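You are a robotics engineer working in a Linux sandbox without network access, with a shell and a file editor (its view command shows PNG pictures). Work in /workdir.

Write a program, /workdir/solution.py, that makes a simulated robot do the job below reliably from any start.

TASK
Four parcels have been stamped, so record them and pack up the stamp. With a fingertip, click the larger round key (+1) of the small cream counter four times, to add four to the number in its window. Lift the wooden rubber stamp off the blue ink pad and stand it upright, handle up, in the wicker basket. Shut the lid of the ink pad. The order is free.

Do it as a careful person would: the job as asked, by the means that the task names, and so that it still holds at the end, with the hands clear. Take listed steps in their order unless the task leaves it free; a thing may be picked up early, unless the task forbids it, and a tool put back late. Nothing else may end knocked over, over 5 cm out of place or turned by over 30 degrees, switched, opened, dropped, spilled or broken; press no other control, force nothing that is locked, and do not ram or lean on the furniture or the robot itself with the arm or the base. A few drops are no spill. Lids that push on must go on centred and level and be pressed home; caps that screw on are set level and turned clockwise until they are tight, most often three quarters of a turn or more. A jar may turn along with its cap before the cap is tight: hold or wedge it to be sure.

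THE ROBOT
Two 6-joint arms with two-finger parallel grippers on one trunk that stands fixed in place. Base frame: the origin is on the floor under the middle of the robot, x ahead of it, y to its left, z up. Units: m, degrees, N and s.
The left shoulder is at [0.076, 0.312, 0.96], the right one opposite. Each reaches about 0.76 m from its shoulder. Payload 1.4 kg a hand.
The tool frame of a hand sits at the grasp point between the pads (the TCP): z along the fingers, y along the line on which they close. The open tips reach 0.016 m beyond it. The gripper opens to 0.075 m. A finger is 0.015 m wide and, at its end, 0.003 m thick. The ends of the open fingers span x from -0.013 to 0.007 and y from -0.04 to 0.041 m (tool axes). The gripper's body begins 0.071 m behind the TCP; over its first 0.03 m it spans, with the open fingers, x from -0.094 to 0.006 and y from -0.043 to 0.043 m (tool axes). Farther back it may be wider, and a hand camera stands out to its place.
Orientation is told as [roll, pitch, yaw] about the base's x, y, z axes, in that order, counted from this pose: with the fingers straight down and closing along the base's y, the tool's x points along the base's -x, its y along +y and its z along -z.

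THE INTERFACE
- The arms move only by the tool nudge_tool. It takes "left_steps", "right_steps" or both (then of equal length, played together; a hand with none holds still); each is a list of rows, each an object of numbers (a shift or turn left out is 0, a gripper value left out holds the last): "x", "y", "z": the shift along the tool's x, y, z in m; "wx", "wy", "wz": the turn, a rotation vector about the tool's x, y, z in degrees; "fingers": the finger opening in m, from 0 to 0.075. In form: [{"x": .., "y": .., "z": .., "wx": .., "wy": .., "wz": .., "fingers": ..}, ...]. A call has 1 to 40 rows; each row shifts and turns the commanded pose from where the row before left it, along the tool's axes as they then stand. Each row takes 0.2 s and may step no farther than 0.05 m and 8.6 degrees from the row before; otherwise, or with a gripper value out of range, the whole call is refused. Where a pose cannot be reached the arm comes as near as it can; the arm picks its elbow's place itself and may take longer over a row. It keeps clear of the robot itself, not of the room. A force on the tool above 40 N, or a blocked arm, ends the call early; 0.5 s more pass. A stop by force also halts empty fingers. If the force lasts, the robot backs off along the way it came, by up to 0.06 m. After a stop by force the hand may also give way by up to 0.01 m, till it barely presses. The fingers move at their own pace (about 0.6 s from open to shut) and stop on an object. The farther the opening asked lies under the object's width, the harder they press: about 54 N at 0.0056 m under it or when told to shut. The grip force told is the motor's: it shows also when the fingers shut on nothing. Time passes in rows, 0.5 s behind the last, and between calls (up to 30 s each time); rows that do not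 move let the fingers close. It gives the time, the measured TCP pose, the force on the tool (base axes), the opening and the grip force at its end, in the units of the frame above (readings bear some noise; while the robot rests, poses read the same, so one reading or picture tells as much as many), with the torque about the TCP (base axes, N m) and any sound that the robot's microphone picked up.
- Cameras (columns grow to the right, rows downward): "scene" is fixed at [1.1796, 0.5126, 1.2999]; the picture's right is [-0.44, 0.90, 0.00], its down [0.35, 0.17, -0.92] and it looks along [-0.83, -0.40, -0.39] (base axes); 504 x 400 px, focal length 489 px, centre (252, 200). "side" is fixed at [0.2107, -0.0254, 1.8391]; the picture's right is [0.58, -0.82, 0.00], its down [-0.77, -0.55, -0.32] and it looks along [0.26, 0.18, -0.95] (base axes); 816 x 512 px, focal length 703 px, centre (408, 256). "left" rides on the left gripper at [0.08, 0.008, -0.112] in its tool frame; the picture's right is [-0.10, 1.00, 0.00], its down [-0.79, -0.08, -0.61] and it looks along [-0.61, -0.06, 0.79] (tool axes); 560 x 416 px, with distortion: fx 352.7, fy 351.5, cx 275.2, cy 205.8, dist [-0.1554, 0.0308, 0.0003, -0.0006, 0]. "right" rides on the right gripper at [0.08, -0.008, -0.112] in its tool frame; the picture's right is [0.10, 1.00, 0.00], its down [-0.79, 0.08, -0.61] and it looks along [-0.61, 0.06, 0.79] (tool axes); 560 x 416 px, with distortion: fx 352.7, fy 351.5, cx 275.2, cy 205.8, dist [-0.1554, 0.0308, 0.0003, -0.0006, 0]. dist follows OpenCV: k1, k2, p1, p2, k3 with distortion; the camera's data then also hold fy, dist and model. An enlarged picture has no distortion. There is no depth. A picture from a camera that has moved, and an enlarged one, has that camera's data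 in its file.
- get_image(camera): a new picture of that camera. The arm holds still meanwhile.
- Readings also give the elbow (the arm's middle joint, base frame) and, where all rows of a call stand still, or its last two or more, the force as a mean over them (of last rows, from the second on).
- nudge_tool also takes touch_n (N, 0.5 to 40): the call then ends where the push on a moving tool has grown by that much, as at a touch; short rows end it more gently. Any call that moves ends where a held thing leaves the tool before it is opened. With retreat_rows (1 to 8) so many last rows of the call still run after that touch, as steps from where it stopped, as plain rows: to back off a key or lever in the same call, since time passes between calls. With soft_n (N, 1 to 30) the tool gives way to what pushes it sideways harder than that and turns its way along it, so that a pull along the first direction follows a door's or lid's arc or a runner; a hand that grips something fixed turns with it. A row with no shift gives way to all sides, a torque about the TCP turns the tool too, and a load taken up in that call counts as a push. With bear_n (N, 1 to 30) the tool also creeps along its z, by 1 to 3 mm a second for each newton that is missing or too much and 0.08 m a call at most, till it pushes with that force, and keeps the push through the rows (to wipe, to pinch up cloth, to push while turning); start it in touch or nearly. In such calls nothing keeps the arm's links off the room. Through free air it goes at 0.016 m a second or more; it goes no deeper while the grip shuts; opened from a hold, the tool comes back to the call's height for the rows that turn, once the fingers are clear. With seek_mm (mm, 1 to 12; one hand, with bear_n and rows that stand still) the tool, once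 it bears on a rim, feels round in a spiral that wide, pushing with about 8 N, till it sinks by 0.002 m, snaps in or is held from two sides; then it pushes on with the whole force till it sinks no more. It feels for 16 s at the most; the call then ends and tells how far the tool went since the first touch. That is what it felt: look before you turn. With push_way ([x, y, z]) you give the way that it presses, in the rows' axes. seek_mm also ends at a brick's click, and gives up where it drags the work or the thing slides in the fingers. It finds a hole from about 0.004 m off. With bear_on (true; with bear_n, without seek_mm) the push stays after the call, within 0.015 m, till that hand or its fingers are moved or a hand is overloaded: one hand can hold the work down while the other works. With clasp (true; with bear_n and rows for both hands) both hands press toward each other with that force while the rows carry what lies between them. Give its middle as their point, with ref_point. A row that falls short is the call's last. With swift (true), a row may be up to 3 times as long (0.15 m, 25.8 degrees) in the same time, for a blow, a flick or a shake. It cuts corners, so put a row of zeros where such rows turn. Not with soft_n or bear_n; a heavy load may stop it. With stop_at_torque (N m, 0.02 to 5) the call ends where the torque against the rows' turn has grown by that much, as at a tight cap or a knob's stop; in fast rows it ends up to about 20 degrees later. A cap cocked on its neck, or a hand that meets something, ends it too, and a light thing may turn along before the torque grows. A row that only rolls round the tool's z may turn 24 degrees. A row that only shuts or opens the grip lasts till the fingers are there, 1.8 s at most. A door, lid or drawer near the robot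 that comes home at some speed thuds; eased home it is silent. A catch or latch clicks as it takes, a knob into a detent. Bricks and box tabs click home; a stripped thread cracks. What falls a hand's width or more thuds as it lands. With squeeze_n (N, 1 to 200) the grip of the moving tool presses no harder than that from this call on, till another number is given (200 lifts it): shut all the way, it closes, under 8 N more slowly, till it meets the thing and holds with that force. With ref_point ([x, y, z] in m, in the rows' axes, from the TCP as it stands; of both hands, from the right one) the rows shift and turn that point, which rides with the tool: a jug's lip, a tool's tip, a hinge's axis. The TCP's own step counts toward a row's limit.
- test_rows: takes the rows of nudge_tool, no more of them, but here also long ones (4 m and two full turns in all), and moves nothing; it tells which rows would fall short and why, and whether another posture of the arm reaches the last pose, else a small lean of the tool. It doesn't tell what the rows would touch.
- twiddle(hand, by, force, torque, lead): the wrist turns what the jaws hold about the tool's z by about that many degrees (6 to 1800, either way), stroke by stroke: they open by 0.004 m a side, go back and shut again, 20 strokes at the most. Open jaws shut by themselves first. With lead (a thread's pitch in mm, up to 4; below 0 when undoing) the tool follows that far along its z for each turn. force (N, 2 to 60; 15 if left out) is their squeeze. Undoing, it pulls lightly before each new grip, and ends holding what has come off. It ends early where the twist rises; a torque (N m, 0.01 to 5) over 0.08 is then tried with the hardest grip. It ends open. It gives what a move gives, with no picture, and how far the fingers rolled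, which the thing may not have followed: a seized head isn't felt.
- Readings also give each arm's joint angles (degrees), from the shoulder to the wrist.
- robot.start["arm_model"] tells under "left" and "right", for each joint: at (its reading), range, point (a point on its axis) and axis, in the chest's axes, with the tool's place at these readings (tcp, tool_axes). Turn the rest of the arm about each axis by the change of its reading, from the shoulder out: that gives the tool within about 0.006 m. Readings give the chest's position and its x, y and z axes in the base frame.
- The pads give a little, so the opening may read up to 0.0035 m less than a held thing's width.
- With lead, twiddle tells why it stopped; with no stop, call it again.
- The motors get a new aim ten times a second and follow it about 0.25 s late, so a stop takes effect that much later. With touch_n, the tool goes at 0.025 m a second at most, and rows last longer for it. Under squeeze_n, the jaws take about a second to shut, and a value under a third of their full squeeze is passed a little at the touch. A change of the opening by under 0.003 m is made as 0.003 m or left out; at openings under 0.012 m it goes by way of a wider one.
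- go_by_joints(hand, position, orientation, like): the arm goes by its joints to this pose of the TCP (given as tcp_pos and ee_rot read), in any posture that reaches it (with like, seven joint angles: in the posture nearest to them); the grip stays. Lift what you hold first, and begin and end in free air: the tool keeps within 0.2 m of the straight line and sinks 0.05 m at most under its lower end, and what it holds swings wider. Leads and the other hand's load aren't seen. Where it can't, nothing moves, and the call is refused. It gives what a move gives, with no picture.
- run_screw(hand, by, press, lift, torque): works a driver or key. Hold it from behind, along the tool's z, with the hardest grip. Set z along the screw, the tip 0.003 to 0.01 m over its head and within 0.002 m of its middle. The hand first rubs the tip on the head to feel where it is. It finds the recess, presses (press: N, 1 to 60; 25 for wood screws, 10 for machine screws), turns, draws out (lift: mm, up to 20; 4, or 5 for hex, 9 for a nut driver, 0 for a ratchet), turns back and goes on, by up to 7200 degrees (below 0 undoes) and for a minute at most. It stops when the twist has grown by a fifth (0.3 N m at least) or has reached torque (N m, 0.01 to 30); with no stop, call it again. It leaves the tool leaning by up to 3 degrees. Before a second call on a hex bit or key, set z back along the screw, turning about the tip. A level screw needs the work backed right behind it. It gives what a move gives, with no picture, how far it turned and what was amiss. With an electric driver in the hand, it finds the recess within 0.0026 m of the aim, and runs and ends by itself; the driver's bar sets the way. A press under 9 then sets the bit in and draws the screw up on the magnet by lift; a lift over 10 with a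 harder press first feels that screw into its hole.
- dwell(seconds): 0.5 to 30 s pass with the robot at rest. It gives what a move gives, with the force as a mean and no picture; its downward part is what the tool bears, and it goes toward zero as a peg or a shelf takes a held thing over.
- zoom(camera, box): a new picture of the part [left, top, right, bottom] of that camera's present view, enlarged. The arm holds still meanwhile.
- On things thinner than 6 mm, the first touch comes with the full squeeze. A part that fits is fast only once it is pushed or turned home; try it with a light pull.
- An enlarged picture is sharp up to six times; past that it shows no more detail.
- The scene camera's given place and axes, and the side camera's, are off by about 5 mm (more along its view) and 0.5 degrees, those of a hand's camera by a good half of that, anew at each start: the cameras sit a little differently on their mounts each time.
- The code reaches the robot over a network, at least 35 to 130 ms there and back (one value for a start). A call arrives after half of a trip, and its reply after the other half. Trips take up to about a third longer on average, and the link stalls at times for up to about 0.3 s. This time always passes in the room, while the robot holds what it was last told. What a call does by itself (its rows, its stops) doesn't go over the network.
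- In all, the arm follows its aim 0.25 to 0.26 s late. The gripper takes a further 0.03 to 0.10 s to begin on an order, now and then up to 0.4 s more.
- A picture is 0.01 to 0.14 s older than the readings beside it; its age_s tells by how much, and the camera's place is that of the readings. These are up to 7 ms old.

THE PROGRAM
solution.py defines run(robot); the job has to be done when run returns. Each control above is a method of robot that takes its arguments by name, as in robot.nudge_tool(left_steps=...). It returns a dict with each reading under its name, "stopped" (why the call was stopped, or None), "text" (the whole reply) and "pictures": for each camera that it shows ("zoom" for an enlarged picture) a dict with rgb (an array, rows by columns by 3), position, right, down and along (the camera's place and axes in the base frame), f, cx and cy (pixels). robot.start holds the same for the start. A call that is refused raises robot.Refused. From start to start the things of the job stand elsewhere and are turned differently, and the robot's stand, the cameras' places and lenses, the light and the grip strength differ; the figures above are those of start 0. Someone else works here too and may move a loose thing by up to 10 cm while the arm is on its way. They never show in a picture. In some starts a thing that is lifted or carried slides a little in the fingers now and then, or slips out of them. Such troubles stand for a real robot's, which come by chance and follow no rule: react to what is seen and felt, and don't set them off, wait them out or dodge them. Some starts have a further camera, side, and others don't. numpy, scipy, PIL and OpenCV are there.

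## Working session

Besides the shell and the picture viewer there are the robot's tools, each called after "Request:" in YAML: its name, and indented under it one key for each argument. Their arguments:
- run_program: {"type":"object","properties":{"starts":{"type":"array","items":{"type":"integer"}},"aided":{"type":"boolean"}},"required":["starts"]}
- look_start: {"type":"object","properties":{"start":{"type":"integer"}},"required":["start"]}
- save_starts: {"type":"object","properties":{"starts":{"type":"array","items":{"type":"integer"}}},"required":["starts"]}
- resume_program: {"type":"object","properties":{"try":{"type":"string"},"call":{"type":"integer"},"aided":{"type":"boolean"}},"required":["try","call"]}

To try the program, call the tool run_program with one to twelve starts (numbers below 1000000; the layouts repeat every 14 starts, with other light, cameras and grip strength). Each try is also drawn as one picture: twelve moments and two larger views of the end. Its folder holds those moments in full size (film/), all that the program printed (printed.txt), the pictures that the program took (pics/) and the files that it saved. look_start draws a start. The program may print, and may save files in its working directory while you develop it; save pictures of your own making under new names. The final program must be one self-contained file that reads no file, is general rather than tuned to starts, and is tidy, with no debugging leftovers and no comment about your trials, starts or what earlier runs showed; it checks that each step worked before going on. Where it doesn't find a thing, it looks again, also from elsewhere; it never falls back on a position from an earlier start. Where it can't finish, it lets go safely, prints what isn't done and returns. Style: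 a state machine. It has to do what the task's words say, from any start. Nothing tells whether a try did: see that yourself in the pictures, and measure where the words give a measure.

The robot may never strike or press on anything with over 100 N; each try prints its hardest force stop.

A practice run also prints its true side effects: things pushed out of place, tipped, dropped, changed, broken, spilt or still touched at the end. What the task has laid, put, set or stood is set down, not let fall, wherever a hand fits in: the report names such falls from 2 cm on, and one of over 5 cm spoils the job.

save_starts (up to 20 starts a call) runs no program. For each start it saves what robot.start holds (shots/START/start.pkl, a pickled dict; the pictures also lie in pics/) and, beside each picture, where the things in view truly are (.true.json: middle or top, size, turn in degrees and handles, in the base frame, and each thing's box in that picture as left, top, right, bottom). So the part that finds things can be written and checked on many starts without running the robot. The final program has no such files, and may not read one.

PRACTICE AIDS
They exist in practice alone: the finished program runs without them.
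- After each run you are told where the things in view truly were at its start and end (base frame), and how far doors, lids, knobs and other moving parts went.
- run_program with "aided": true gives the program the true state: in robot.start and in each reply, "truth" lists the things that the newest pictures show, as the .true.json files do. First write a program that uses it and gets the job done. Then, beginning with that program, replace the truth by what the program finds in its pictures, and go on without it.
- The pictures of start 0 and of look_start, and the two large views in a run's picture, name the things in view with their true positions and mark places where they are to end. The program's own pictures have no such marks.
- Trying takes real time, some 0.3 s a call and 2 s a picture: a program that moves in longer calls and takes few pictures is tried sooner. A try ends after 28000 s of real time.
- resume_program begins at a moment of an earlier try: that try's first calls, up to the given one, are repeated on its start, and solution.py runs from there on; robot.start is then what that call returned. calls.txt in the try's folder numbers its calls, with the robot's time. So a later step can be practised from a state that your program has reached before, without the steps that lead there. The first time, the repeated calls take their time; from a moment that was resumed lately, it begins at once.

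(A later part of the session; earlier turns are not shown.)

```bash
cd /workdir; wc -l src/*.py; cat src/a_base.py src/b_arm.py src/c_room.py
```

```text
  116 src/a_base.py
  182 src/b_arm.py
  159 src/c_room.py
  251 src/d_view.py
  288 src/e_find.py
   36 src/f_read.py
  123 src/g_plan.py
  463 src/h_job.py
 1618 total
"""Click the counter four times, stand the stamp in the basket and shut the ink pad.

The readings of the arms are some millimetres and degrees off, so every thing is first
found roughly in wide pictures and then measured against the fingertips in close pictures
of the hand that is to touch it. Units: metres and degrees.
"""
import contextlib
import itertools
from dataclasses import dataclass, replace
from enum import Enum, auto

import cv2
import numpy as np
from scipy import ndimage
from scipy.spatial.transform import Rotation

UP = np.array([0.0, 0.0, 1.0])
TABLE = 0.78


class Trouble(Exception):
    """A step has not worked; the state machine decides what follows."""


class Missing(Trouble):
    """A thing has been looked for everywhere in vain."""


# ---------------------------------------------------------------- geometry

def turn(axes, degrees):
    return Rotation.from_euler(axes, degrees, degrees=True).as_matrix()


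def unit(v):
    return v / np.maximum(np.linalg.norm(v, axis=-1, keepdims=True), 1e-12)


def wrap(degrees, period=360.0):
    return (degrees + period / 2) % period - period / 2


def tool_axes(roll, pitch, yaw):
    return turn("xyz", [roll, pitch, yaw]) @ np.diag([-1.0, 1.0, -1.0])


def leaning(tilt, yaw):
    """Tool axes with level jaws and the fingers leaning by tilt from straight down towards yaw."""
    return tool_axes(0, -tilt, yaw)


@dataclass
class Pose:
    """A frame: its origin and its axes (columns) in the base frame."""
    p: np.ndarray
    R: np.ndarray

    @staticmethod
    def flat(x, y, yaw, z=TABLE):
        return Pose(np.array([x, y, z], float), turn("z", yaw))

    @property
    def yaw(self):
        return np.degrees(np.arctan2(self.R[1, 0], self.R[0, 0]))

    @property
    def tilt(self):
        return np.degrees(np.arccos(np.clip(self.R[2, 2], -1, 1)))

    def out(self, points):
        return np.asarray(points, float) @ self.R.T + self.p

    def into(self, points):
        return (np.asarray(points, float) - self.p) @ self.R

    def shifted(self, by):
        return Pose(self.p + by, self.R)

    def towards(self, other, share):
        twist = Rotation.from_matrix(self.R.T @ other.R).as_rotvec()
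        return Pose(self.p + share * (other.p - self.p),
                    self.R @ Rotation.from_rotvec(share * twist).as_matrix())

    def angle_to(self, other):
        return np.degrees(Rotation.from_matrix(self.R.T @ other.R).magnitude())

    def __matmul__(self, other):
        return Pose(self.out(other.p), self.R @ other.R)

    def inverse(self):
        return Pose(-self.p @ self.R, self.R.T)


ORIGIN = Pose(np.zeros(3), np.eye(3))


def varied(pose, x, pivot):
    """The pose shifted by x[:3] and turned about the pivot by x[3:6] (degrees, base axes)."""
    R = Rotation.from_rotvec(x[3:6], degrees=True).as_matrix()
    return Pose(pivot + R @ (pose.p - pivot) + x[:3], R @ pose.R)


def holding(R, point, at):
    """The tool pose with axes R that has this point of the tool at that place."""
    return Pose(at - R @ point, R)


def camera_of(picture):
    axes = np.column_stack([picture[key] for key in ("right", "down", "along")])
    return Pose(np.array(picture["position"], float), Rotation.from_matrix(axes).as_matrix())


def grid(*lines):
    return np.array(list(itertools.product(*lines)), float)


# ---------------------------------------------------------------- arms

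OPEN = 0.075
JOINTS = [0, 1, 3, 4, 5, 6]
JOINT_LAG = np.array([0.2, 0.6, 0.45, 0.5, 0.3, 0.35])  # how far friction keeps each joint behind its aim
LEAST_ELBOW = 18.0


class Arm:
    """One arm: its kinematics, where its tool is and where it was last told to go.

    All poses are the tool's true ones, as far as the hand's pictures have shown the readings' error.
    """

    def __init__(self, robot, side):
        self.robot, self.side = robot, side
        model = robot.start["arm_model"][side]
        chest = Pose(np.array(robot.start["chest position"]), np.array(robot.start["chest axes"]).T)
        self.zero = np.array(model["at"])[JOINTS]
        self.points = chest.out(np.array(model["point"])[JOINTS])
        self.axes = unit(np.array(model["axis"])[JOINTS] @ chest.R.T)
        self.zero_pose = chest @ Pose(np.array(model["tcp"]), Rotation.from_matrix(model["tool_axes"]).as_matrix().T)
        self.limits = np.array(model["range"])[JOINTS] + [3.0, -3.0]
        self.limits[2, 0] = LEAST_ELBOW
        self.error = ORIGIN
        self.read(robot.start)
        self.aim = self.pose
        self.given_mount = self.mount = self.pose.inverse() @ camera_of(robot.start["pictures"][side])
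        self.mount_support = 0.0

    def read(self, reply):
        self.pose = Pose(np.array(reply[self.side + "_tcp_pos"]), tool_axes(*reply[self.side + "_ee_rot"])) @ self.error
        self.joints = np.array(reply[self.side + "_joint angles"])[JOINTS]
        self.gap = reply[self.side + "_finger_gap"]
        self.heard = str(reply.get("heard", ""))

    def correct(self, true_pose):
        """Take note that the tool truly stands at this pose."""
        change = self.pose.inverse() @ true_pose
        change = Pose(change.p, Rotation.from_matrix(change.R).as_matrix())
        self.pose, self.aim = self.pose @ change, self.aim @ change
        self.error, self.zero_pose = self.error @ change, self.zero_pose @ change

    def heading(self, point):
        """The direction in which this arm points when it reaches for the point."""
        dx, dy = point[:2] - self.points[0, :2]
        return np.degrees(np.arctan2(dy, dx))

    def forward(self, joints):
        """Tool places, tool axes and Jacobians (per radian) for rows of joint angles."""
        R = np.tile(np.eye(3), (len(joints), 1, 1))
        shift = np.zeros((len(joints), 3))
        lines = []
        for point, axis, angle in zip(self.points, self.axes, np.radians(joints - self.zero).T):
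            lines.append((R @ point + shift, R @ axis))
            R = R @ Rotation.from_rotvec(angle[:, None] * axis).as_matrix()
            shift = lines[-1][0] - R @ point
        p = R @ self.zero_pose.p + shift
        jacobian = np.stack([np.hstack([np.cross(axis, p - point), axis]) for point, axis in lines], axis=2)
        return p, R @ self.zero_pose.R, jacobian

    def solve(self, poses):
        """Joint angles for each pose, and whether they reach it."""
        goal_p, goal_R = np.array([t.p for t in poses]), np.array([t.R for t in poses])
        joints = np.tile(self.zero, (len(poses), 1))
        for _ in range(22):
            p, R, jacobian = self.forward(joints)
            miss = np.hstack([goal_p - p, Rotation.from_matrix(goal_R @ R.transpose(0, 2, 1)).as_rotvec()])
            back = jacobian.transpose(0, 2, 1)
            step = np.degrees(np.linalg.solve(back @ jacobian + 1e-5 * np.eye(6), back @ miss[..., None])[..., 0])
            step /= np.maximum(1.0, np.abs(step).max(axis=1, keepdims=True) / 15)
            joints = np.clip(joints + step, *self.limits.T)
        return joints, np.linalg.norm(miss * [1, 1, 1, 0.1, 0.1, 0.1], axis=1) < 5e-4

    def reaches(self, poses, elbow=LEAST_ELBOW):
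        joints, reached = self.solve(poses)
        return reached & (joints[:, 2] >= elbow)

    def row(self, start, goal):
        """The row from start to goal, in the 0.1 mm and 0.01 degrees that the robot takes, and where it truly leads."""
        change = self.error @ start.inverse() @ goal @ self.error.inverse()
        shift, twist = change.p.round(4), Rotation.from_matrix(change.R).as_rotvec(degrees=True).round(2)
        change = Pose(shift, Rotation.from_rotvec(twist, degrees=True).as_matrix())
        return (dict(zip(("x", "y", "z", "wx", "wy", "wz"), map(float, (*shift, *twist)))),
                start @ self.error.inverse() @ change @ self.error)

    def follow(self, poses, step=0.03, fingers=None, **options):
        """Go through the poses in straight lines, by so many metres a row."""
        rows, last = [], self.aim
        for first, pose in zip([self.aim] + poses, poses):
            count = int(max(1, np.ceil(np.linalg.norm(pose.p - first.p) / step), np.ceil(first.angle_to(pose) / 6)))
            for i in range(count):
                row, last = self.row(last, first.towards(pose, (i + 1) / count))
                rows.append((row if fingers is None else dict(row, fingers=fingers), last))
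        for i in range(0, len(rows), 40):
            part = rows[i:i + 40]
            reply = self.robot.nudge_tool(**{self.side + "_steps": [row for row, _ in part]}, **options)
            self.read(reply)
            self.aim = part[-1][1]
            if reply["stopped"] or "out of reach" in reply["text"]:
                self.aim = self.pose
                raise Trouble(f"the {self.side} hand did not get there: {reply['stopped'] or 'out of reach'}")

    def go(self, pose, **options):
        self.follow([pose], **options)

    def set_fingers(self, opening, **options):
        self.follow([self.aim], fingers=opening, **options)

    def offset(self, a, b):
        """The joint turns (degrees) that lead from pose a to the near pose b."""
        jacobian = self.forward(self.joints[None])[2][0]
        change = np.hstack([b.p - a.p, Rotation.from_matrix(b.R @ a.R.T).as_rotvec()])
        return np.degrees(np.linalg.solve(jacobian, change))

    def led(self, pose, joints, lead):
        """The pose that lies so many degrees of each joint ahead of this one."""
        change = self.forward(joints[None])[2][0] @ np.radians(lead)
        return Pose(pose.p + change[:3], Rotation.from_rotvec(change[3:]).as_matrix() @ pose.R)

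    def ahead(self, poses):
        """Aims that make the arm pass through these poses in spite of its friction."""
        joints, reached = self.solve(poses)
        if not reached.all():
            raise Trouble(f"a pose lies out of the {self.side} hand's reach")
        turns = np.diff(np.vstack([self.joints, joints]), axis=0)
        return [self.led(pose, q, JOINT_LAG * np.clip(change / 0.2, -1, 1))
                for pose, q, change in zip(poses, joints, turns)]

    def settle(self, pose, within=0.0015, step=0.02):
        """Bring the tool's reading to the pose, making up for the friction of each joint."""
        self.follow(self.ahead([self.pose.towards(pose, 0.7), pose])[1:], step=step)
        for _ in range(4):
            if np.linalg.norm(self.pose.p - pose.p) < within:
                break
            missing, push = self.offset(self.pose, pose), self.offset(self.pose, self.aim)
            way = np.sign(missing)
            lead = way * np.clip(way * push, 0.7 * JOINT_LAG, 2.5 * JOINT_LAG)
            self.go(self.led(pose, self.joints, np.where(np.abs(missing) > 0.06, lead, 0.7 * push)), step=step)

    def bear_down(self, press):
        """Go down in short steps until something holds the tool back by so many metres."""
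        lag = self.pose.p[2] - self.aim.p[2]
        for _ in range(9):
            self.go(self.aim.shifted(-0.005 * UP), step=0.0025)
            if self.pose.p[2] - self.aim.p[2] > lag + press:
                return
        raise Trouble(f"the {self.side} hand meets nothing beneath it")

    def swing(self, start, goal):
        """Poses from start to goal along which all joints turn evenly, so that each can be reached."""
        joints, reached = self.solve([start, goal])
        if not reached[1]:
            raise Trouble(f"a pose lies out of the {self.side} hand's reach")
        count = 2 + int(np.abs(joints[1] - joints[0]).max() / 4)
        places, axes, _ = self.forward(np.linspace(*joints, count))
        return [Pose(p, R) for p, R in zip(places[1:-1], axes[1:-1])] + [goal]

    def leant(self, poses, elbow=35.0):
        """The first of the poses that can be reached with the elbow bent that far."""
        reached = self.reaches(poses, elbow)
        if not reached.any():
            raise Trouble(f"a place lies out of the {self.side} hand's reach")
        return poses[reached.argmax()]

    def pointing(self, point, target, tilt=15, elbow=35.0):
        """The pose, leaning by tilt or as much more as it must, that has this point of the tool at the target."""
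        yaw = self.heading(target)
        return self.leant([holding(leaning(lean, yaw), point, target) for lean in np.arange(tilt, 66, 2.5)], elbow)

    def overhead(self, point, target, side):
        """A pose, with the wrist turned to that side, from which the camera sees the target from straight above."""
        angles = grid((-20, -30, -10, -40), self.heading(target) + side * np.array([100, 110, 90]))
        return self.leant([holding(leaning(*pair), point, target) for pair in angles], 25.0)

    def moved_to(self, pose, place):
        """The pose taken to another place, leaning farther where it must."""
        ahead = turn("z", self.heading(place))
        leans = [ahead @ turn("y", -more) @ ahead.T for more in np.arange(0, 41, 2.5)]
        return self.leant([Pose(place, lean @ pose.R) for lean in leans], 25.0)


# ---------------------------------------------------------------- the things' shapes
# Each thing's frame has its origin in the middle of its underside.
# A shape is a list of convex parts, each an array of corner points.

COUNTER_HALF = np.array([0.040, 0.028, 0.010])       # x points from the keys to the window
KEY, KEY_RADIUS = np.array([-0.018, 0.008, 0.021]), 0.0104
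ZERO_KEY, ZERO_KEY_RADIUS = np.array([-0.024, -0.0157, 0.021]), 0.0056
WINDOW = np.array([0.024, 0.0, 0.019])
PAD_HALF = np.array([0.035, 0.055, 0.006])           # x points to the hinge
HINGE = np.array([0.036, 0.0, 0.009])
LID_LENGTH, LID_THICK, LID_OPEN = 0.071, 0.0098, 105.0
BLOCK_HALF = np.array([0.016, 0.031, 0.010])         # the stamp's foot
KNOB, KNOB_RADIUS = np.array([0.0, 0.0, 0.061]), 0.016  # the widest part of its handle
FALLEN = 15.0                                        # a stamp that leans farther does not stand
BASKET_HEIGHT, BASKET_FLOOR = 0.100, 0.008
BASKET_FOOT, BASKET_RIM = np.array([0.093, 0.063]), np.array([0.110, 0.080])
BASKET_CORNER, BASKET_WALL = 0.035, 0.014

TIP = np.array([0.002, 0.0, 0.016])                  # where the shut fingers touch things
GRIP = np.array([-0.005, 0.0, -0.005])               # where the fingers hold the knob
TIP_GRIP = np.array([-0.003, 0.0, 0.006])            # where they hold it when it lies on the ground
WRIST = np.array([0.0, 0.0, -0.075])                 # the point about which the readings' error turns the tool


def ring(radius, height, middle=(0.0, 0.0), count=24):
    angles = np.arange(count) * 2 * np.pi / count
    return np.column_stack([middle[0] + radius * np.cos(angles), middle[1] + radius * np.sin(angles),
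                            np.full(count, height)])


def revolved(*profile, middle=(0.0, 0.0)):
    return np.vstack([ring(radius, height, middle) for radius, height in profile])


def rounded_box(middle, half, radius):
    ways = unit(grid((0, 1), (0, 1), (0, 1))[1:])
    corners = grid((-1, 1), (-1, 1), (-1, 1))
    return (middle + corners[:, None] * (np.asarray(half) - radius + radius * ways)).reshape(-1, 3)


def oblong(half, radius, height):
    return np.vstack([ring(radius, height, corner * (half - radius)) for corner in grid((-1, 1), (-1, 1))])


def placed(pose, parts):
    return [pose.out(part) for part in parts]


def lid_frame(angle):
    """The lid's frame on the pad: x from the hinge to the free edge, z out through its inside."""
    return Pose(HINGE, turn("y", angle - 180))


COUNTER_SHAPE = [rounded_box([0, 0, 0.009], COUNTER_HALF, 0.0068)] + [
    revolved((radius, 0.019), (radius, key[2]), middle=key)
    for key, radius in ((KEY, KEY_RADIUS), (ZERO_KEY, ZERO_KEY_RADIUS))]
TRAY_SHAPE = [rounded_box([0, 0, 0.0047], [0.0335, 0.0548, 0.0047], 0.0025)]
LID_SHAPE = [rounded_box([0.0358, 0, -0.005], [0.0349, 0.0545, 0.0048], 0.0028)]
STAMP_SHAPE = [rounded_box([0, 0, 0.0105], [0.016, 0.0313, 0.0083], 0.004),
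               revolved((0.0075, 0.018), (0.0081, 0.046)),
               revolved((0.0083, 0.040), (0.0162, 0.0587), (0.0152, 0.0706), (0.0062, 0.0788))]
STAMP_POINTS = np.vstack([*STAMP_SHAPE, grid((-0.014, 0.014), (-0.029, 0.029), [0])])
STAMP_COVER = [rounded_box(UP * BLOCK_HALF, BLOCK_HALF + 0.004, 0.001),
               revolved((0.012, 0.02), (0.02, 0.055), (0.02, 0.082))]
BASKET_SHAPE = [np.vstack([oblong(BASKET_FOOT, 0.023, 0.002), oblong(BASKET_RIM - 0.0015, 0.034, 0.093),
                           oblong(BASKET_RIM - 0.0065, 0.029, 0.098)])]
BASKET_MOUTH = oblong(BASKET_RIM - BASKET_WALL, 0.02, 0.098)


def pad_shape(lid):
    frame, ends = lid_frame(lid), (-0.052, 0.052)
    joint = np.vstack([grid([0.033], ends, (0.002, 0.009)), frame.out(grid([0.002], ends, (-0.001, -0.009)))])
    return TRAY_SHAPE + placed(frame, LID_SHAPE) + [joint]


def finger_shapes(gap, sections=2):
    """The two fingers from their tips back, through so many cross-sections."""
    cuts = [grid((-0.0069, 0.0045), (0, 0.0025), [0.016]), grid((-0.0295, 0.0052), (0, 0.0073), [-0.014]),
            grid((-0.07, 0.007), (0, 0.034), [-0.06])]
    return [(np.vstack(cuts[:sections]) + [0, gap / 2, 0]) * [1, side, 1] for side in (-1, 1)]


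def hand_shape(gap):
    return finger_shapes(gap, 3) + [grid((-0.09, 0.007), (-0.06, 0.06), (-0.058, -0.085))]


def box_distance(points, middle, half):
    beyond = np.abs(points - middle) - half
    return np.linalg.norm(np.maximum(beyond, 0), axis=-1) + np.minimum(beyond.max(axis=-1), 0)


def basket_distance(points):
    """Distance to the basket's wall from points in its frame."""
    share = np.clip(points[..., 2:] / BASKET_HEIGHT, 0, 1)
    half = BASKET_FOOT + share * (BASKET_RIM - BASKET_FOOT) - BASKET_CORNER
    aside = box_distance(points[..., :2], 0, half) - BASKET_CORNER + BASKET_WALL / 2
    return np.hypot(aside, np.maximum(points[..., 2] - BASKET_HEIGHT + BASKET_WALL / 2, 0)) - BASKET_WALL / 2


def hand_balls(gap):
    """Balls (x, y, z, radius in the tool frame) that cover the fingers, the gripper and its camera."""
    finger = [(-0.002, 0.002, 0.011, 0.005), (-0.004, 0.003, -0.003, 0.008), (-0.008, 0.006, -0.022, 0.012),
              (-0.012, 0.010, -0.043, 0.017), (-0.012, 0.014, -0.062, 0.019), (-0.05, 0.010, -0.058, 0.018)]
    balls = [(x, side * (gap / 2 + y), z, r) for x, y, z, r in finger for side in (-1, 1)]
    balls += [(x, y, -0.088, 0.024) for x in (-0.016, -0.072) for y in (-0.024, 0.024)]
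    return np.array(balls + [(-0.044, 0, -0.14, 0.036), (0.025, 0, -0.121, 0.01), (0.05, 0, -0.121, 0.01),
                             (0.087, 0, -0.121, 0.022)])


STAMP_BALLS = grid((-0.009, 0.009), (-0.024, 0, 0.024), [0.008], [0.008])


@dataclass
class Room:
    """Where the things are believed to stand."""
    counter: Pose = None
    pad: Pose = None
    lid: float = LID_OPEN
    stamp: Pose = None
    basket: Pose = None

    def ground(self, place):
        """The name of what a thing at this place stands on, and its height."""
        for name, half, height in (("basket", BASKET_FOOT, BASKET_FLOOR), ("pad", PAD_HALF[:2], 2 * PAD_HALF[2])):
            if getattr(self, name) and (np.abs(getattr(self, name).into(place)[:2]) < half).all():
                return name, TABLE + height
        return "table", TABLE

    def standing(self, place, yaw):
        return Pose.flat(*place[:2], yaw, self.ground(place)[1])

    def resting(self, stamp):
        """The stamp's pose shifted up or down until its lowest point is on the ground."""
        lowest = stamp.out(STAMP_POINTS)[:, 2].min()
        return stamp.shifted((self.ground(stamp.out(KNOB / 2))[1] - lowest) * UP)

    def distance(self, points, but=()):
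        """Distance from the points to the nearest thing, leaving out those named."""
        lid_half = np.array([LID_LENGTH / 2, PAD_HALF[1], LID_THICK / 2])
        shapes = {
            "counter": lambda: box_distance(self.counter.into(points), UP * COUNTER_HALF, COUNTER_HALF),
            "pad": lambda: box_distance(self.pad.into(points), UP * PAD_HALF, PAD_HALF),
            "lid": lambda: box_distance((self.pad @ lid_frame(self.lid)).into(points), lid_half * [1, 0, -1], lid_half),
            "stamp": lambda: np.minimum(box_distance(self.stamp.into(points), UP * BLOCK_HALF, BLOCK_HALF),
                                        box_distance(self.stamp.into(points), UP * 0.04, UP * 0.023) - KNOB_RADIUS),
            "basket": lambda: basket_distance(self.basket.into(points)),
        }
        nearest = np.full(points.shape[:-1], np.inf) if "table" in but else points[..., 2] - TABLE
        for name, shape in shapes.items():
            if name not in but and getattr(self, "pad" if name == "lid" else name) is not None:
                nearest = np.minimum(nearest, shape())
        return nearest

    def clearance(self, poses, balls, but=()):
        """For each pose, how far the balls that ride with it stay from the things."""
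        points = np.array([pose.out(balls[:, :3]) for pose in poses])
        return (self.distance(points, but) - balls[:, 3]).min(axis=1)
```

```bash
cd /workdir; cat src/d_view.py src/e_find.py
```

```text
# ---------------------------------------------------------------- pictures

@dataclass
class View:
    """A picture with its camera."""
    rgb: np.ndarray
    camera: Pose
    focal: np.ndarray
    centre: np.ndarray
    bend: np.ndarray
    arm: Arm = None              # that carries the camera
    hiders: list = ()            # shapes that stand before the thing looked at
    openings: list = ()          # shapes through which alone it shows

    @staticmethod
    def of(picture):
        return View(picture["rgb"].astype(np.float32), camera_of(picture),
                    np.array([picture["f"], picture.get("fy", picture["f"])]),
                    np.array([picture["cx"], picture["cy"]]) - 0.5, np.array(picture.get("dist", np.zeros(5)), float))

    @property
    def size(self):
        return np.array(self.rgb.shape[1::-1])

    def riding(self, arm, hold=None):
        """This view as it is taken by the arm where it stands, with its hand and what that holds in the way."""
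        hiders = hand_shape(arm.gap) + ([] if hold is None else placed(hold, STAMP_COVER))
        return replace(self, camera=arm.pose @ arm.mount, arm=arm, hiders=placed(arm.pose, hiders))

    def project(self, points):
        local = self.camera.into(points)
        flat = local[..., :2] / np.maximum(local[..., 2:], 0.01)
        square = np.minimum((flat ** 2).sum(axis=-1, keepdims=True), 2.0)
        return self.centre + self.focal * flat * (1 + self.bend[0] * square + self.bend[1] * square ** 2)

    def scale(self, point):
        """Pixels per metre at the point's distance."""
        return self.focal[0] / max(self.camera.into(point)[2], 0.05)

    def shows(self, pixels, margin=0.0):
        return ((pixels >= margin) & (pixels <= self.size - 1 - margin)).all(axis=-1)


def sample(image, pixels):
    """The image's values at a two-dimensional array of pixels."""
    return cv2.remap(image, pixels.astype(np.float32), None, cv2.INTER_LINEAR, borderMode=cv2.BORDER_REPLICATE)


def blur(image, sigma):
    return cv2.GaussianBlur(image, (0, 0), max(sigma, 0.3))


def ramp(values, low, high):
    return np.clip((values - low) / (high - low), 0, 1)


def darkness(view):
    return -np.log(view.rgb.max(axis=2) + 40)


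def paleness(view):
    """High on the cream counter, middling on wood and low on the counter's keys."""
    return np.log(blur(view.rgb[..., 2], 0.6) + 20)


def blueness(view, low, high):
    red, green, blue = cv2.split(blur(view.rgb, 0.7) + 8)
    return ramp(np.log(blue / np.maximum(red, green)), low, high)


def disc(radius):
    return cv2.getStructuringElement(cv2.MORPH_ELLIPSE, (2 * int(radius) + 3,) * 2)


def wicker(view, scale):
    """High where tan ridges and dark gaps alternate, at so many pixels per metre."""
    light = blur(np.log(view.rgb[..., 1] + 20), 0.0004 * scale)
    sigma = max(1.2, 0.003 * scale)
    rough = np.minimum(*(blur(cv2.morphologyEx(light, hat, disc(0.004 * scale)), sigma)
                         for hat in (cv2.MORPH_BLACKHAT, cv2.MORPH_TOPHAT)))
    red, green, blue = cv2.split(np.log(blur(view.rgb, sigma) + 10))
    tan = ramp(red - blue, 0.15, 0.35) * ramp((red - green) / np.maximum(red - blue, 0.05), 0.7, 0.55)
    sharpness = float(np.clip(np.percentile(rough * tan, 98) / 0.36, 0.4, 1.1))
    return cv2.morphologyEx(ramp(rough / sharpness, 0.03, 0.1) * tan, cv2.MORPH_CLOSE, disc(0.005 * scale))


def plain_wood(view):
    """High where tan without a pattern lies all round."""
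    red, green, blue = cv2.split(np.log(blur(view.rgb, 0.8) + 20))
    plain = (red - blue > 0.15) & (np.abs(green - blur(green, 2.5)) < 0.07)
    return ramp(blur(plain.astype(np.float32), 4.0), 0.4, 0.8)


def colours(view):
    """Brightness and two colour ratios, for edges whose two sides may be of any kind."""
    red, green, blue = cv2.split(np.log(blur(view.rgb, 0.7) + 25))
    return np.dstack([1.5 * green, 2 * (red - blue), 3 * (red - green)])


def from_above(view, middle, step, half):
    """The view as if its camera looked straight down, at step metres a pixel round the middle, and what it shows."""
    camera = Pose(view.camera.p, np.diag([1.0, -1.0, -1.0]))
    across = step * np.arange(-half, half)
    pixels = view.project(middle + np.dstack([*np.meshgrid(across, -across), np.zeros((len(across),) * 2)]))
    x, y, depth = camera.into(middle)
    rgb = sample(blur(view.rgb, 0.4 * step * view.scale(middle)), pixels)
    shown = view.shows(pixels, 2) & (sample(mask_of(view, view.hiders, 4).astype(np.float32), pixels) == 0)
    return View(rgb, camera, np.full(2, depth / step), half - np.array([x, y]) / step, np.zeros(5)), shown


def doubled(ways):
    """Vectors of twice the angle and the squared length, so that opposite ways become the same."""
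    x, y = np.moveaxis(ways, -1, 0)
    return np.stack([x * x - y * y, 2 * x * y], axis=-1)


def edge_directions(view):
    """The doubled normals of the edges; their length is near 1 on any clear edge, however faint."""
    slopes = np.stack(np.gradient(colours(view), axis=(1, 0)), axis=-1)
    energy = blur((slopes ** 2).sum(axis=(2, 3)), 0.8)
    return blur(doubled(slopes).sum(axis=2), 0.8) / (energy[..., None] + 0.001)


# ---------------------------------------------------------------- fitting outlines

def hull(view, part):
    """The indices of the part's corners that form its outline, and their pixels."""
    pixels = view.project(part).astype(np.float32)
    order = cv2.convexHull(pixels, returnPoints=False)[:, 0]
    return order, pixels[order]


def within(outline, pixels, margin=0.0):
    """Which pixels lie inside the convex outline grown by the margin."""
    along = unit(np.roll(outline, -1, axis=0) - outline)
    return ((((pixels[:, None] - outline) * along[:, ::-1]) @ [1, -1]) < margin).all(axis=1)


def mask_of(view, parts, grow=0):
    mask = np.zeros(view.rgb.shape[:2], np.uint8)
    for part in parts:
        cv2.fillConvexPoly(mask, np.clip(hull(view, part)[1] * 8, -1e5, 1e5).astype(np.int32), 1, shift=3)
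    return cv2.dilate(mask, np.ones((2 * grow + 1,) * 2, np.uint8)) > 0


def outline_points(view, parts, merged, spacing):
    """Points along the visible outline: weights on the stacked corners, outward normals and part numbers."""
    hulls = [hull(view, part) for part in parts]
    corners = np.vstack(parts)
    firsts = np.cumsum([0] + [len(part) for part in parts])
    weights, normals, numbers = [], [], []
    for number, (order, outline) in enumerate(hulls):
        sides = np.roll(outline, -1, axis=0) - outline
        ends = np.cumsum(np.append(0, np.linalg.norm(sides, axis=1)))
        at = np.interp(np.arange(0.5, ends[-1], max(spacing, ends[-1] / 400)), ends, np.arange(len(ends)))
        side = np.minimum(at.astype(int), len(order) - 1)
        mix = np.zeros((len(at), len(corners)))
        mix[np.arange(len(at)), firsts[number] + order[side]] = 1 - (at - side)
        mix[np.arange(len(at)), firsts[number] + np.roll(order, -1)[side]] += at - side
        pixels = view.project(mix @ corners)
        seen = view.shows(pixels, 3)
        for other, (_, cover) in enumerate(hulls):
            if merged and other != number:
                seen &= ~within(cover, pixels, 1.0 if other < number else -0.5)
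        for hider in view.hiders:
            seen &= ~within(hull(view, hider)[1], pixels, 5.0)
        for opening in view.openings:
            seen &= within(hull(view, opening)[1], pixels)
        weights.append(mix[seen])
        normals.append((unit(sides[side])[:, ::-1] * [1, -1])[seen])
        numbers.append(np.full(seen.sum(), number))
    return np.vstack(weights), np.vstack(normals), np.concatenate(numbers)


def outline_pixels(view, parts):
    weights, normals, _ = outline_points(view, parts, True, 2.0)
    return view.project(weights @ np.vstack(parts)), normals


@dataclass
class Edges:
    """Matches outlines to a map of a picture that is higher inside them than outside."""
    view: View
    image: np.ndarray
    strong: float                # the step that counts as a full edge
    senses: tuple = None         # per part, for parts painted inside each other
    grain: float = 1.0           # how wide the map's edges are, in pixels

    def steps(self, pixels, across):
        """How strong the edge is at pixels[point, place]."""
        outside, inside = (sample(self.image, pixels - k * across[:, None]) for k in (-1, 1))
        return (inside - outside) / self.strong

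    def outline(self, shape, x, spread, spacing):
        """Pixels along the outline of shape(x), a grain's step across it at each, and how the parameters move them."""
        parts = shape(x)
        weights, normals, numbers = outline_points(self.view, parts, self.senses is None, spacing)
        normals = self.grain * normals * (1 if self.senses is None else np.array(self.senses)[numbers, None])
        pixels = self.view.project(weights @ np.vstack(parts))
        moves = [self.view.project(weights @ np.vstack(shape(x + way))) - pixels for way in np.diag(spread) / 100]
        return pixels, normals, 100 * np.stack(moves, axis=1)

    def search(self, shape, spread):
        """The parameters, out of many drawn from the spread, that lay the outline best on edges."""
        pixels, normals, moves = self.outline(shape, 0 * spread, spread, 6.0)
        if len(pixels) < 8:
            return 0 * spread
        random = np.random.default_rng(0)
        best, wander = np.zeros((40, len(spread))), np.linalg.norm(moves, axis=(1, 2)).mean() / self.grain
        for share in (1.0, 0.4, 0.2, 0.1, 0.05):
            tries = np.vstack([best, np.repeat(best, 40, axis=0) + share * random.normal(size=(1600, len(spread)))])
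            steps = self.steps(pixels[:, None] + tries @ moves, max(1.5, share * wander / 6) * normals)
            best = tries[np.argsort(0.004 * (tries ** 2).sum(axis=1) - np.clip(steps, -0.3, 1).mean(axis=0))[:40]]
        return best[0] * spread

    def fit(self, shape, spread):
        """Fit the parameters of shape(parameters), which are expected within about the spread from zero.

        Gives the parameters and the share of the outline that then lies on edges.
        """
        spread = np.asarray(spread, float)
        x = self.search(shape, spread)
        for reach in (7, 5, 4, 3):
            pixels, normals, moves = self.outline(shape, x, spread, 4.0)
            if len(pixels) < 12:
                return x, 0.0
            places = np.arange(-reach, reach + 0.1, 0.5)
            steps = self.steps(pixels[:, None] + places[:, None] * normals[:, None], 1.5 * normals)
            steps = ndimage.gaussian_filter1d(steps, 1.5, axis=1, mode="nearest")
            best = (np.tanh(steps / 3) * (1 - 0.5 * (places / reach) ** 2)).argmax(axis=1)
            peaks = steps[np.arange(len(best)), best]
            near = (np.maximum(steps - 0.6 * peaks[:, None], 0) + 1e-9) * (np.abs(places - places[best, None]) <= 2.5)
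            gaps, strengths = near @ places / near.sum(axis=1), np.clip(peaks, 0, 1)
            slopes = (moves * normals[:, None]).sum(axis=2) / self.grain ** 2
            change = np.zeros(len(x))
            for tolerance in np.maximum(reach * np.array([0.7, 0.4, 0.25, 0.2]), 0.8):
                trust = 0.2 * strengths ** 2 / (1 + ((gaps - slopes @ change) / tolerance) ** 2) ** 2 / tolerance ** 2
                change = np.linalg.solve(slopes.T @ (slopes * trust[:, None]) + np.eye(len(x)),
                                         slopes.T @ (trust * gaps) - x / spread)
            x = x + change * spread
        return x, np.mean(strengths * (np.abs(gaps - slopes @ change) < 1.6))


class SmoothEdges(Edges):
    """Matches the outline of a smooth thing before any background."""

    def steps(self, pixels, across):
        outside, inside, deeper = (sample(self.image, pixels - k * across[:, None]) for k in (-1, 1, 2.5))
        return (np.linalg.norm(inside - outside, axis=2) - np.linalg.norm(inside - deeper, axis=2)) / self.strong


# ---------------------------------------------------------------- finding the things

REACHABLE = np.array([[0.25, -0.75], [0.80, 0.50]])  # the corners of the part of the table that is searched
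WIDE = np.array([-0.07, 0.0, 0.225])                 # where a place lies in the tool frame for a wide look
OVERHEAD = np.array([-0.016, 0.0, 0.16])             # and for a look from straight above


def probes(*groups):
    """Rows of x, y, z and the value that a thing's map is expected to have there."""
    return np.vstack([np.column_stack([points, np.full(len(points), value)]) for points, value in groups])


def frame_points(half, heights, count):
    """Points round an upright rectangle."""
    points = grid(np.linspace(-half[0], half[0], count), np.linspace(-half[1], half[1], count), heights)
    return points[np.isclose(np.abs(points[:, :2]), half).any(axis=1)]


def scan(view, image, marks, step):
    """Poses on the table at which the image correlates best with a thing's probes."""
    rim = int(np.linalg.norm(marks[:, :2], axis=1).max() / step) + 1
    xs, ys = (np.arange(low - rim * step, high + rim * step, step) for low, high in REACHABLE.T)
    free = (~mask_of(view, view.hiders, 3)).astype(np.float32)
    ground = np.dstack([*np.meshgrid(xs, ys, indexing="ij"), np.full((len(xs), len(ys)), TABLE)])
    levels = {}
    for height in set(marks[:, 2]):
        pixels = view.project(ground + height * UP)
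        seen = sample(free, pixels) * view.shows(pixels)
        levels[height] = np.stack([seen, seen * sample(image, pixels), seen * sample(image, pixels) ** 2])
    yaws = np.arange(0, 360, 15)
    rows, columns = len(xs) - 2 * rim, len(ys) - 2 * rim
    scores = np.zeros((len(yaws), rows, columns), np.float32)
    for score, yaw in zip(scores, yaws):
        cells = np.round(marks[:, :3] @ turn("z", yaw)[:2].T / step).astype(int) + rim
        sums = {value: np.zeros((3, rows, columns), np.float32) for value in set(marks[:, 3])}
        for (i, j), (height, value) in zip(cells, marks[:, 2:]):
            sums[value] += levels[height][:, i:i + rows, j:j + columns]
        (count, total, squares), (due, product, _) = sum(sums.values()), sum(v * s for v, s in sums.items())
        count = count + 1e-3
        variance = np.maximum(squares - total ** 2 / count, 0) + 0.03 * len(marks)
        score[:] = (product - due * total / count) / np.sqrt(variance * marks[:, 3].var() * len(marks))
    peaks = np.argwhere((scores == ndimage.maximum_filter(scores, (3, 7, 7), mode="wrap")) & (scores > 0.25))
    peaks = sorted(peaks, key=lambda peak: -scores[tuple(peak)])[:4]
    return [Pose.flat(xs[i + rim], ys[j + rim], yaws[k]) for k, i, j in peaks]


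@dataclass
class Sighting:
    """A thing as fitted to one picture, and the motion that takes it to where the camera's pose made it seem."""
    pose: Pose
    support: float
    error: Pose
    lid: float


def best_of(sightings, enough):
    return max((seen for seen in sightings if seen.support > enough), key=lambda seen: seen.support, default=None)


class Finder:
    """Finds one thing that rests on a level surface in one picture."""
    step = 0.01                # of the scan
    middle = 0.02 * UP
    viewpoint = 0.11 * UP      # where the middle lies in the tool frame for a close look
    enough = 0.55              # the share of its outline that has to lie on edges
    sure = 0.78                # the share that ends a search
    height_spread, lean_spread = 0.004, 3.0

    def __init__(self, view, room):
        self.view, self.room = view, room

    def own_spread(self, guess):
        """The spread of the parameters that this thing has beside its place and turn."""
        return ()

    def adjusted(self, seen, own):
        return seen

    def fit(self, guess, shift=0.012, twist=5.0, lid=None, play=1.0):
        """Fit the thing's place and turn together with the camera's height and lean."""
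        arm, middle = self.view.arm, guess.out(self.middle)
        pivot, lean = (arm.pose.out(WRIST), self.lean_spread) if arm else (self.view.camera.p, 0.4)

        def sighting(x, support=0.0):
            error = varied(ORIGIN, [0, 0, *x[3:6], 0], pivot)
            eye, aim = error.into([self.view.camera.p, middle + [x[0], x[1], 0]])
            move = eye + (aim - eye) * (middle - eye)[2] / (aim - eye)[2] - middle
            pose = varied(guess, [*move, 0, 0, x[2]], middle)
            return self.adjusted(Sighting(pose, support, error, self.room.lid if lid is None else lid), x[6:])

        def shape(x):
            seen = sighting(x)
            return placed(seen.error @ seen.pose, self.shape(seen.lid))

        spread = [shift, shift, twist, play * self.height_spread, lean, lean, *self.own_spread(guess)]
        return sighting(*self.edges.fit(shape, spread))

    def anywhere(self):
        guesses = scan(self.view, self.marks(), self.probes(), self.step)
        return [self.fit(guess, 1.5 * self.step, 9.0) for guess in guesses]

    def near(self, guess):
        """The fit near the guess, and one that allows for more play in the arm if that is clearly better."""
        tight, loose = self.fit(guess), self.fit(guess, play=3.0)
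        return [loose if loose.support > tight.support + 0.05 else tight]

    def find(self, guess=None):
        """The thing near the guess or, failing that, anywhere in the picture; None if it does not show."""
        found = [] if guess is None else self.near(guess)
        if not best_of(found, self.sure):
            found += self.anywhere()
        return best_of(found, self.enough)


class CounterFinder(Finder):
    step = 0.004

    def __init__(self, view, room):
        super().__init__(view, room)
        self.edges = Edges(view, paleness(view), 0.25, senses=(1, -1, -1))

    def shape(self, lid):
        return COUNTER_SHAPE

    def marks(self):
        red, green, blue = cv2.split(np.log(blur(self.view.rgb, 0.6) + 20))
        wood = (red - blue > 0.25) & (red - green > 0.05) & (red > np.median(red))
        level = np.median(blue[wood]) if wood.any() else np.median(blue)
        return ramp(blue - level, -0.05, 0.3) * ramp(red - blue, -0.15, -0.05)

    def probes(self):
        return probes(
            (np.vstack([ring(0.006, 0.02, KEY, 8), ring(0.002, 0.02, ZERO_KEY, 3)]), 0.0),
            (grid([WINDOW[0]], np.linspace(-0.01, 0.01, 5), [0.02]), 0.0),
            (np.vstack([grid((-0.001, 0.004, 0.009), np.linspace(-0.02, 0.02, 5), [0.02]), ring(0.015, 0.02, KEY, 8),
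                        grid((0.018, 0.026, 0.034), (-0.022, 0.022), [0.02])]), 1.0),
            (frame_points(COUNTER_HALF[:2] + 0.009, [0.02], 6), 0.0))


class PadFinder(Finder):
    step, middle, viewpoint = 0.008, 0.03 * UP, 0.14 * UP
    sure = 0.85

    def __init__(self, view, room):
        super().__init__(view, room)
        self.edges = Edges(view, blueness(view, -0.5, 0.45), 0.3)
        self.blue = blueness(view, 0.05, 0.35)

    def shape(self, lid):
        return pad_shape(lid)

    def own_spread(self, guess):
        return (4.0,)

    def adjusted(self, seen, own):
        return replace(seen, lid=seen.lid + own[0])

    def fit(self, *guess, **spreads):
        """Blue that is left over where the lid can swing speaks against a fit."""
        seen = super().fit(*guess, **spreads)
        pose = seen.error @ seen.pose
        covered = mask_of(self.view, placed(pose, pad_shape(seen.lid)), 3)
        swept = mask_of(self.view, [pose.out(np.vstack(sum(map(pad_shape, np.linspace(0, LID_OPEN, 4)), [])))])
        return replace(seen, support=seen.support - 2 * self.blue[swept & ~covered].sum() / max(covered.sum(), 1))

    def near(self, guess):
        found = super().near(guess)
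        if found[0].support < self.sure:
            found += [self.fit(guess, lid=lid, play=2.0) for lid in np.arange(0, 131, 10.0)]
        return found

    def is_bare(self):
        """Whether all of the ink shows, with nothing on it."""
        ink = self.room.pad.out(grid(np.linspace(-0.025, 0.025, 6), np.linspace(-0.045, 0.045, 10), [2 * PAD_HALF[2]]))
        return sample(self.blue, self.view.project(ink)[None]).mean() > 0.9

    def marks(self):
        return self.blue

    def probes(self):
        lid, across = lid_frame(self.room.lid), np.linspace(-0.047, 0.047, 5)
        return probes(
            (grid((-0.027, 0, 0.027), (-0.047, -0.035, 0.035, 0.047), [0.008]), 1.0),
            (lid.out(grid((0.02, 0.04, 0.062), across, [-0.005])), 1.0),
            (frame_points(PAD_HALF[:2] + 0.012, [0.008], 5), 0.0),
            (lid.out(grid((0.04, 0.062), (-0.067, 0.067), [-0.005])), 0.0),
            (lid.out(grid([0.085], across, [-0.005])), 0.0))


class BasketFinder(Finder):
    step, middle, viewpoint = 0.012, 0.06 * UP, WIDE
    enough, sure = 0.58, 0.85
    height_spread = 0.0015

    def __init__(self, view, room):
        super().__init__(view, room)
        if view.arm and view.arm.error is not ORIGIN:    # a sharper outline has already shown the hand's lean
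            self.lean_spread = 1.5
        scale = view.scale(room.basket.p + 0.06 * UP if room.basket else np.append(REACHABLE.mean(axis=0), TABLE))
        self.edges = Edges(view, wicker(view, scale), 0.5, grain=max(1.3, 0.003 * scale))

    def shape(self, lid):
        return BASKET_SHAPE

    def marks(self):
        return self.edges.image

    def probes(self):
        return probes(
            (frame_points(BASKET_FOOT - 0.014, [0.01], 5), 1.0), (frame_points(BASKET_RIM - 0.018, [0.09], 6), 1.0),
            (frame_points(BASKET_FOOT + 0.02, [0.01], 5), 0.0), (frame_points(BASKET_RIM + 0.016, [0.09], 6), 0.0))


class StampFinder(Finder):
    """Its wood is like the table's, so the stamp is known by its outline alone."""
    step, middle, viewpoint = 0.0015, 0.04 * UP, 0.12 * UP
    enough, sure = 0.62, 0.72

    def __init__(self, view, room):
        super().__init__(view, room)
        self.edges = SmoothEdges(view, colours(view), 0.15)
        self.directions = edge_directions(view)

    def shape(self, lid):
        return STAMP_SHAPE

    def own_spread(self, guess):
        return (6.0, 6.0) if guess.tilt > FALLEN else ()

    def adjusted(self, seen, own):
        return replace(seen, pose=varied(seen.pose, [0, 0, 0, *own, 0, 0, 0], seen.pose.out(self.middle)))

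    def fit(self, guess, *more, **spreads):
        """Half of the support comes from how well the edges under the outline run along it."""
        guess = self.room.resting(guess) if guess.tilt > FALLEN else self.room.standing(guess.p, guess.yaw)
        packed = self.room.ground(guess.out(self.middle))[0] == "basket"
        view = self.edges.view = replace(self.view, openings=[self.room.basket.out(BASKET_MOUTH)] if packed else [])
        seen = super().fit(guess, *more, **spreads)
        pixels, normals = outline_pixels(view, placed(seen.error @ seen.pose, STAMP_SHAPE))
        if len(pixels) < 30:
            return replace(seen, support=0.0)
        under = sample(self.directions, pixels[:, None] + [[-1], [0], [1]] * normals[:, None])
        agreement = (under * doubled(normals)[:, None]).sum(axis=2).max(axis=1).mean()
        return replace(seen, support=(seen.support + agreement) / 2)

    def anywhere(self):
        """Slide its outline, standing and fallen, over the part of the table that a wide look is aimed at."""
        eye, aim = self.view.camera.p, self.view.arm.pose.out(WIDE)
        middle = eye + (aim - eye) * (TABLE + 0.025 - eye[2]) / (aim - eye)[2]
        above, shown = from_above(self.view, middle, self.step, 128)
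        spectrum, wood = np.fft.fft2(edge_directions(above) @ [1, 1j] * shown), plain_wood(above)
        guesses = []
        for angles in (*grid([0], [0], range(0, 180, 15)), *grid((0, 90), (45, 70, 95), range(0, 360, 10))):
            R = turn("zyz", angles)
            pose = self.room.resting(Pose(middle - R @ self.middle, R))
            pixels, normals = outline_pixels(above, placed(pose, STAMP_SHAPE))
            knob, pattern = above.project(pose.out(KNOB)), np.zeros_like(spectrum)
            x, y = np.round(pixels - knob).astype(int).T
            pattern[y, x] = doubled(normals) @ [1, 1j] / len(normals)
            scores = np.fft.ifft2(spectrum * np.fft.fft2(pattern).conj()).real
            _, score, _, place = cv2.minMaxLoc(scores * wood)
            guesses.append((score, pose.shifted(np.append(place - knob, 0) * [self.step, -self.step, 0])))
        found = [self.fit(pose, 0.004, play=2.0) for _, pose in sorted(guesses, key=lambda guess: -guess[0])[:16]]
        return found + [self.fit(seen.pose, 0.004, play=2.0) for seen in found if seen.support > 0.5]

    def in_hand(self, hold):
        """How the stamp sits in the tool frame, fitted from how it sat before."""
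        def moved(x):
            return varied(hold, [x[0], 0, *x[1:]], hold.out(KNOB))

        tool = self.view.arm.pose
        x, support = self.edges.fit(lambda x: placed(tool @ moved(x), STAMP_SHAPE), [0.003, 0.003, 3, 6, 4])
        return moved(x) if support > self.enough else None


FINDERS = {"counter": CounterFinder, "pad": PadFinder, "basket": BasketFinder, "stamp": StampFinder}


def align_camera(view):
    """Find from the open fingertips where the hand's camera truly sits on its mount."""
    arm, given = view.arm, view.arm.given_mount
    stumps = np.array([(x, y, z) for x, z in ((0.001, -0.012), (-0.06, -0.05)) for y in (-0.07, 0.07)])
    edges = Edges(replace(view, camera=given, hiders=[stumps]), darkness(view), 0.35)
    shift, support = edges.fit(lambda x: [part - given.R @ x for part in finger_shapes(OPEN)], [0.002, 0.002, 0.005])
    if support > max(arm.mount_support, 0.5):
        arm.mount, arm.mount_support = given.shifted(given.R @ shift), support
```

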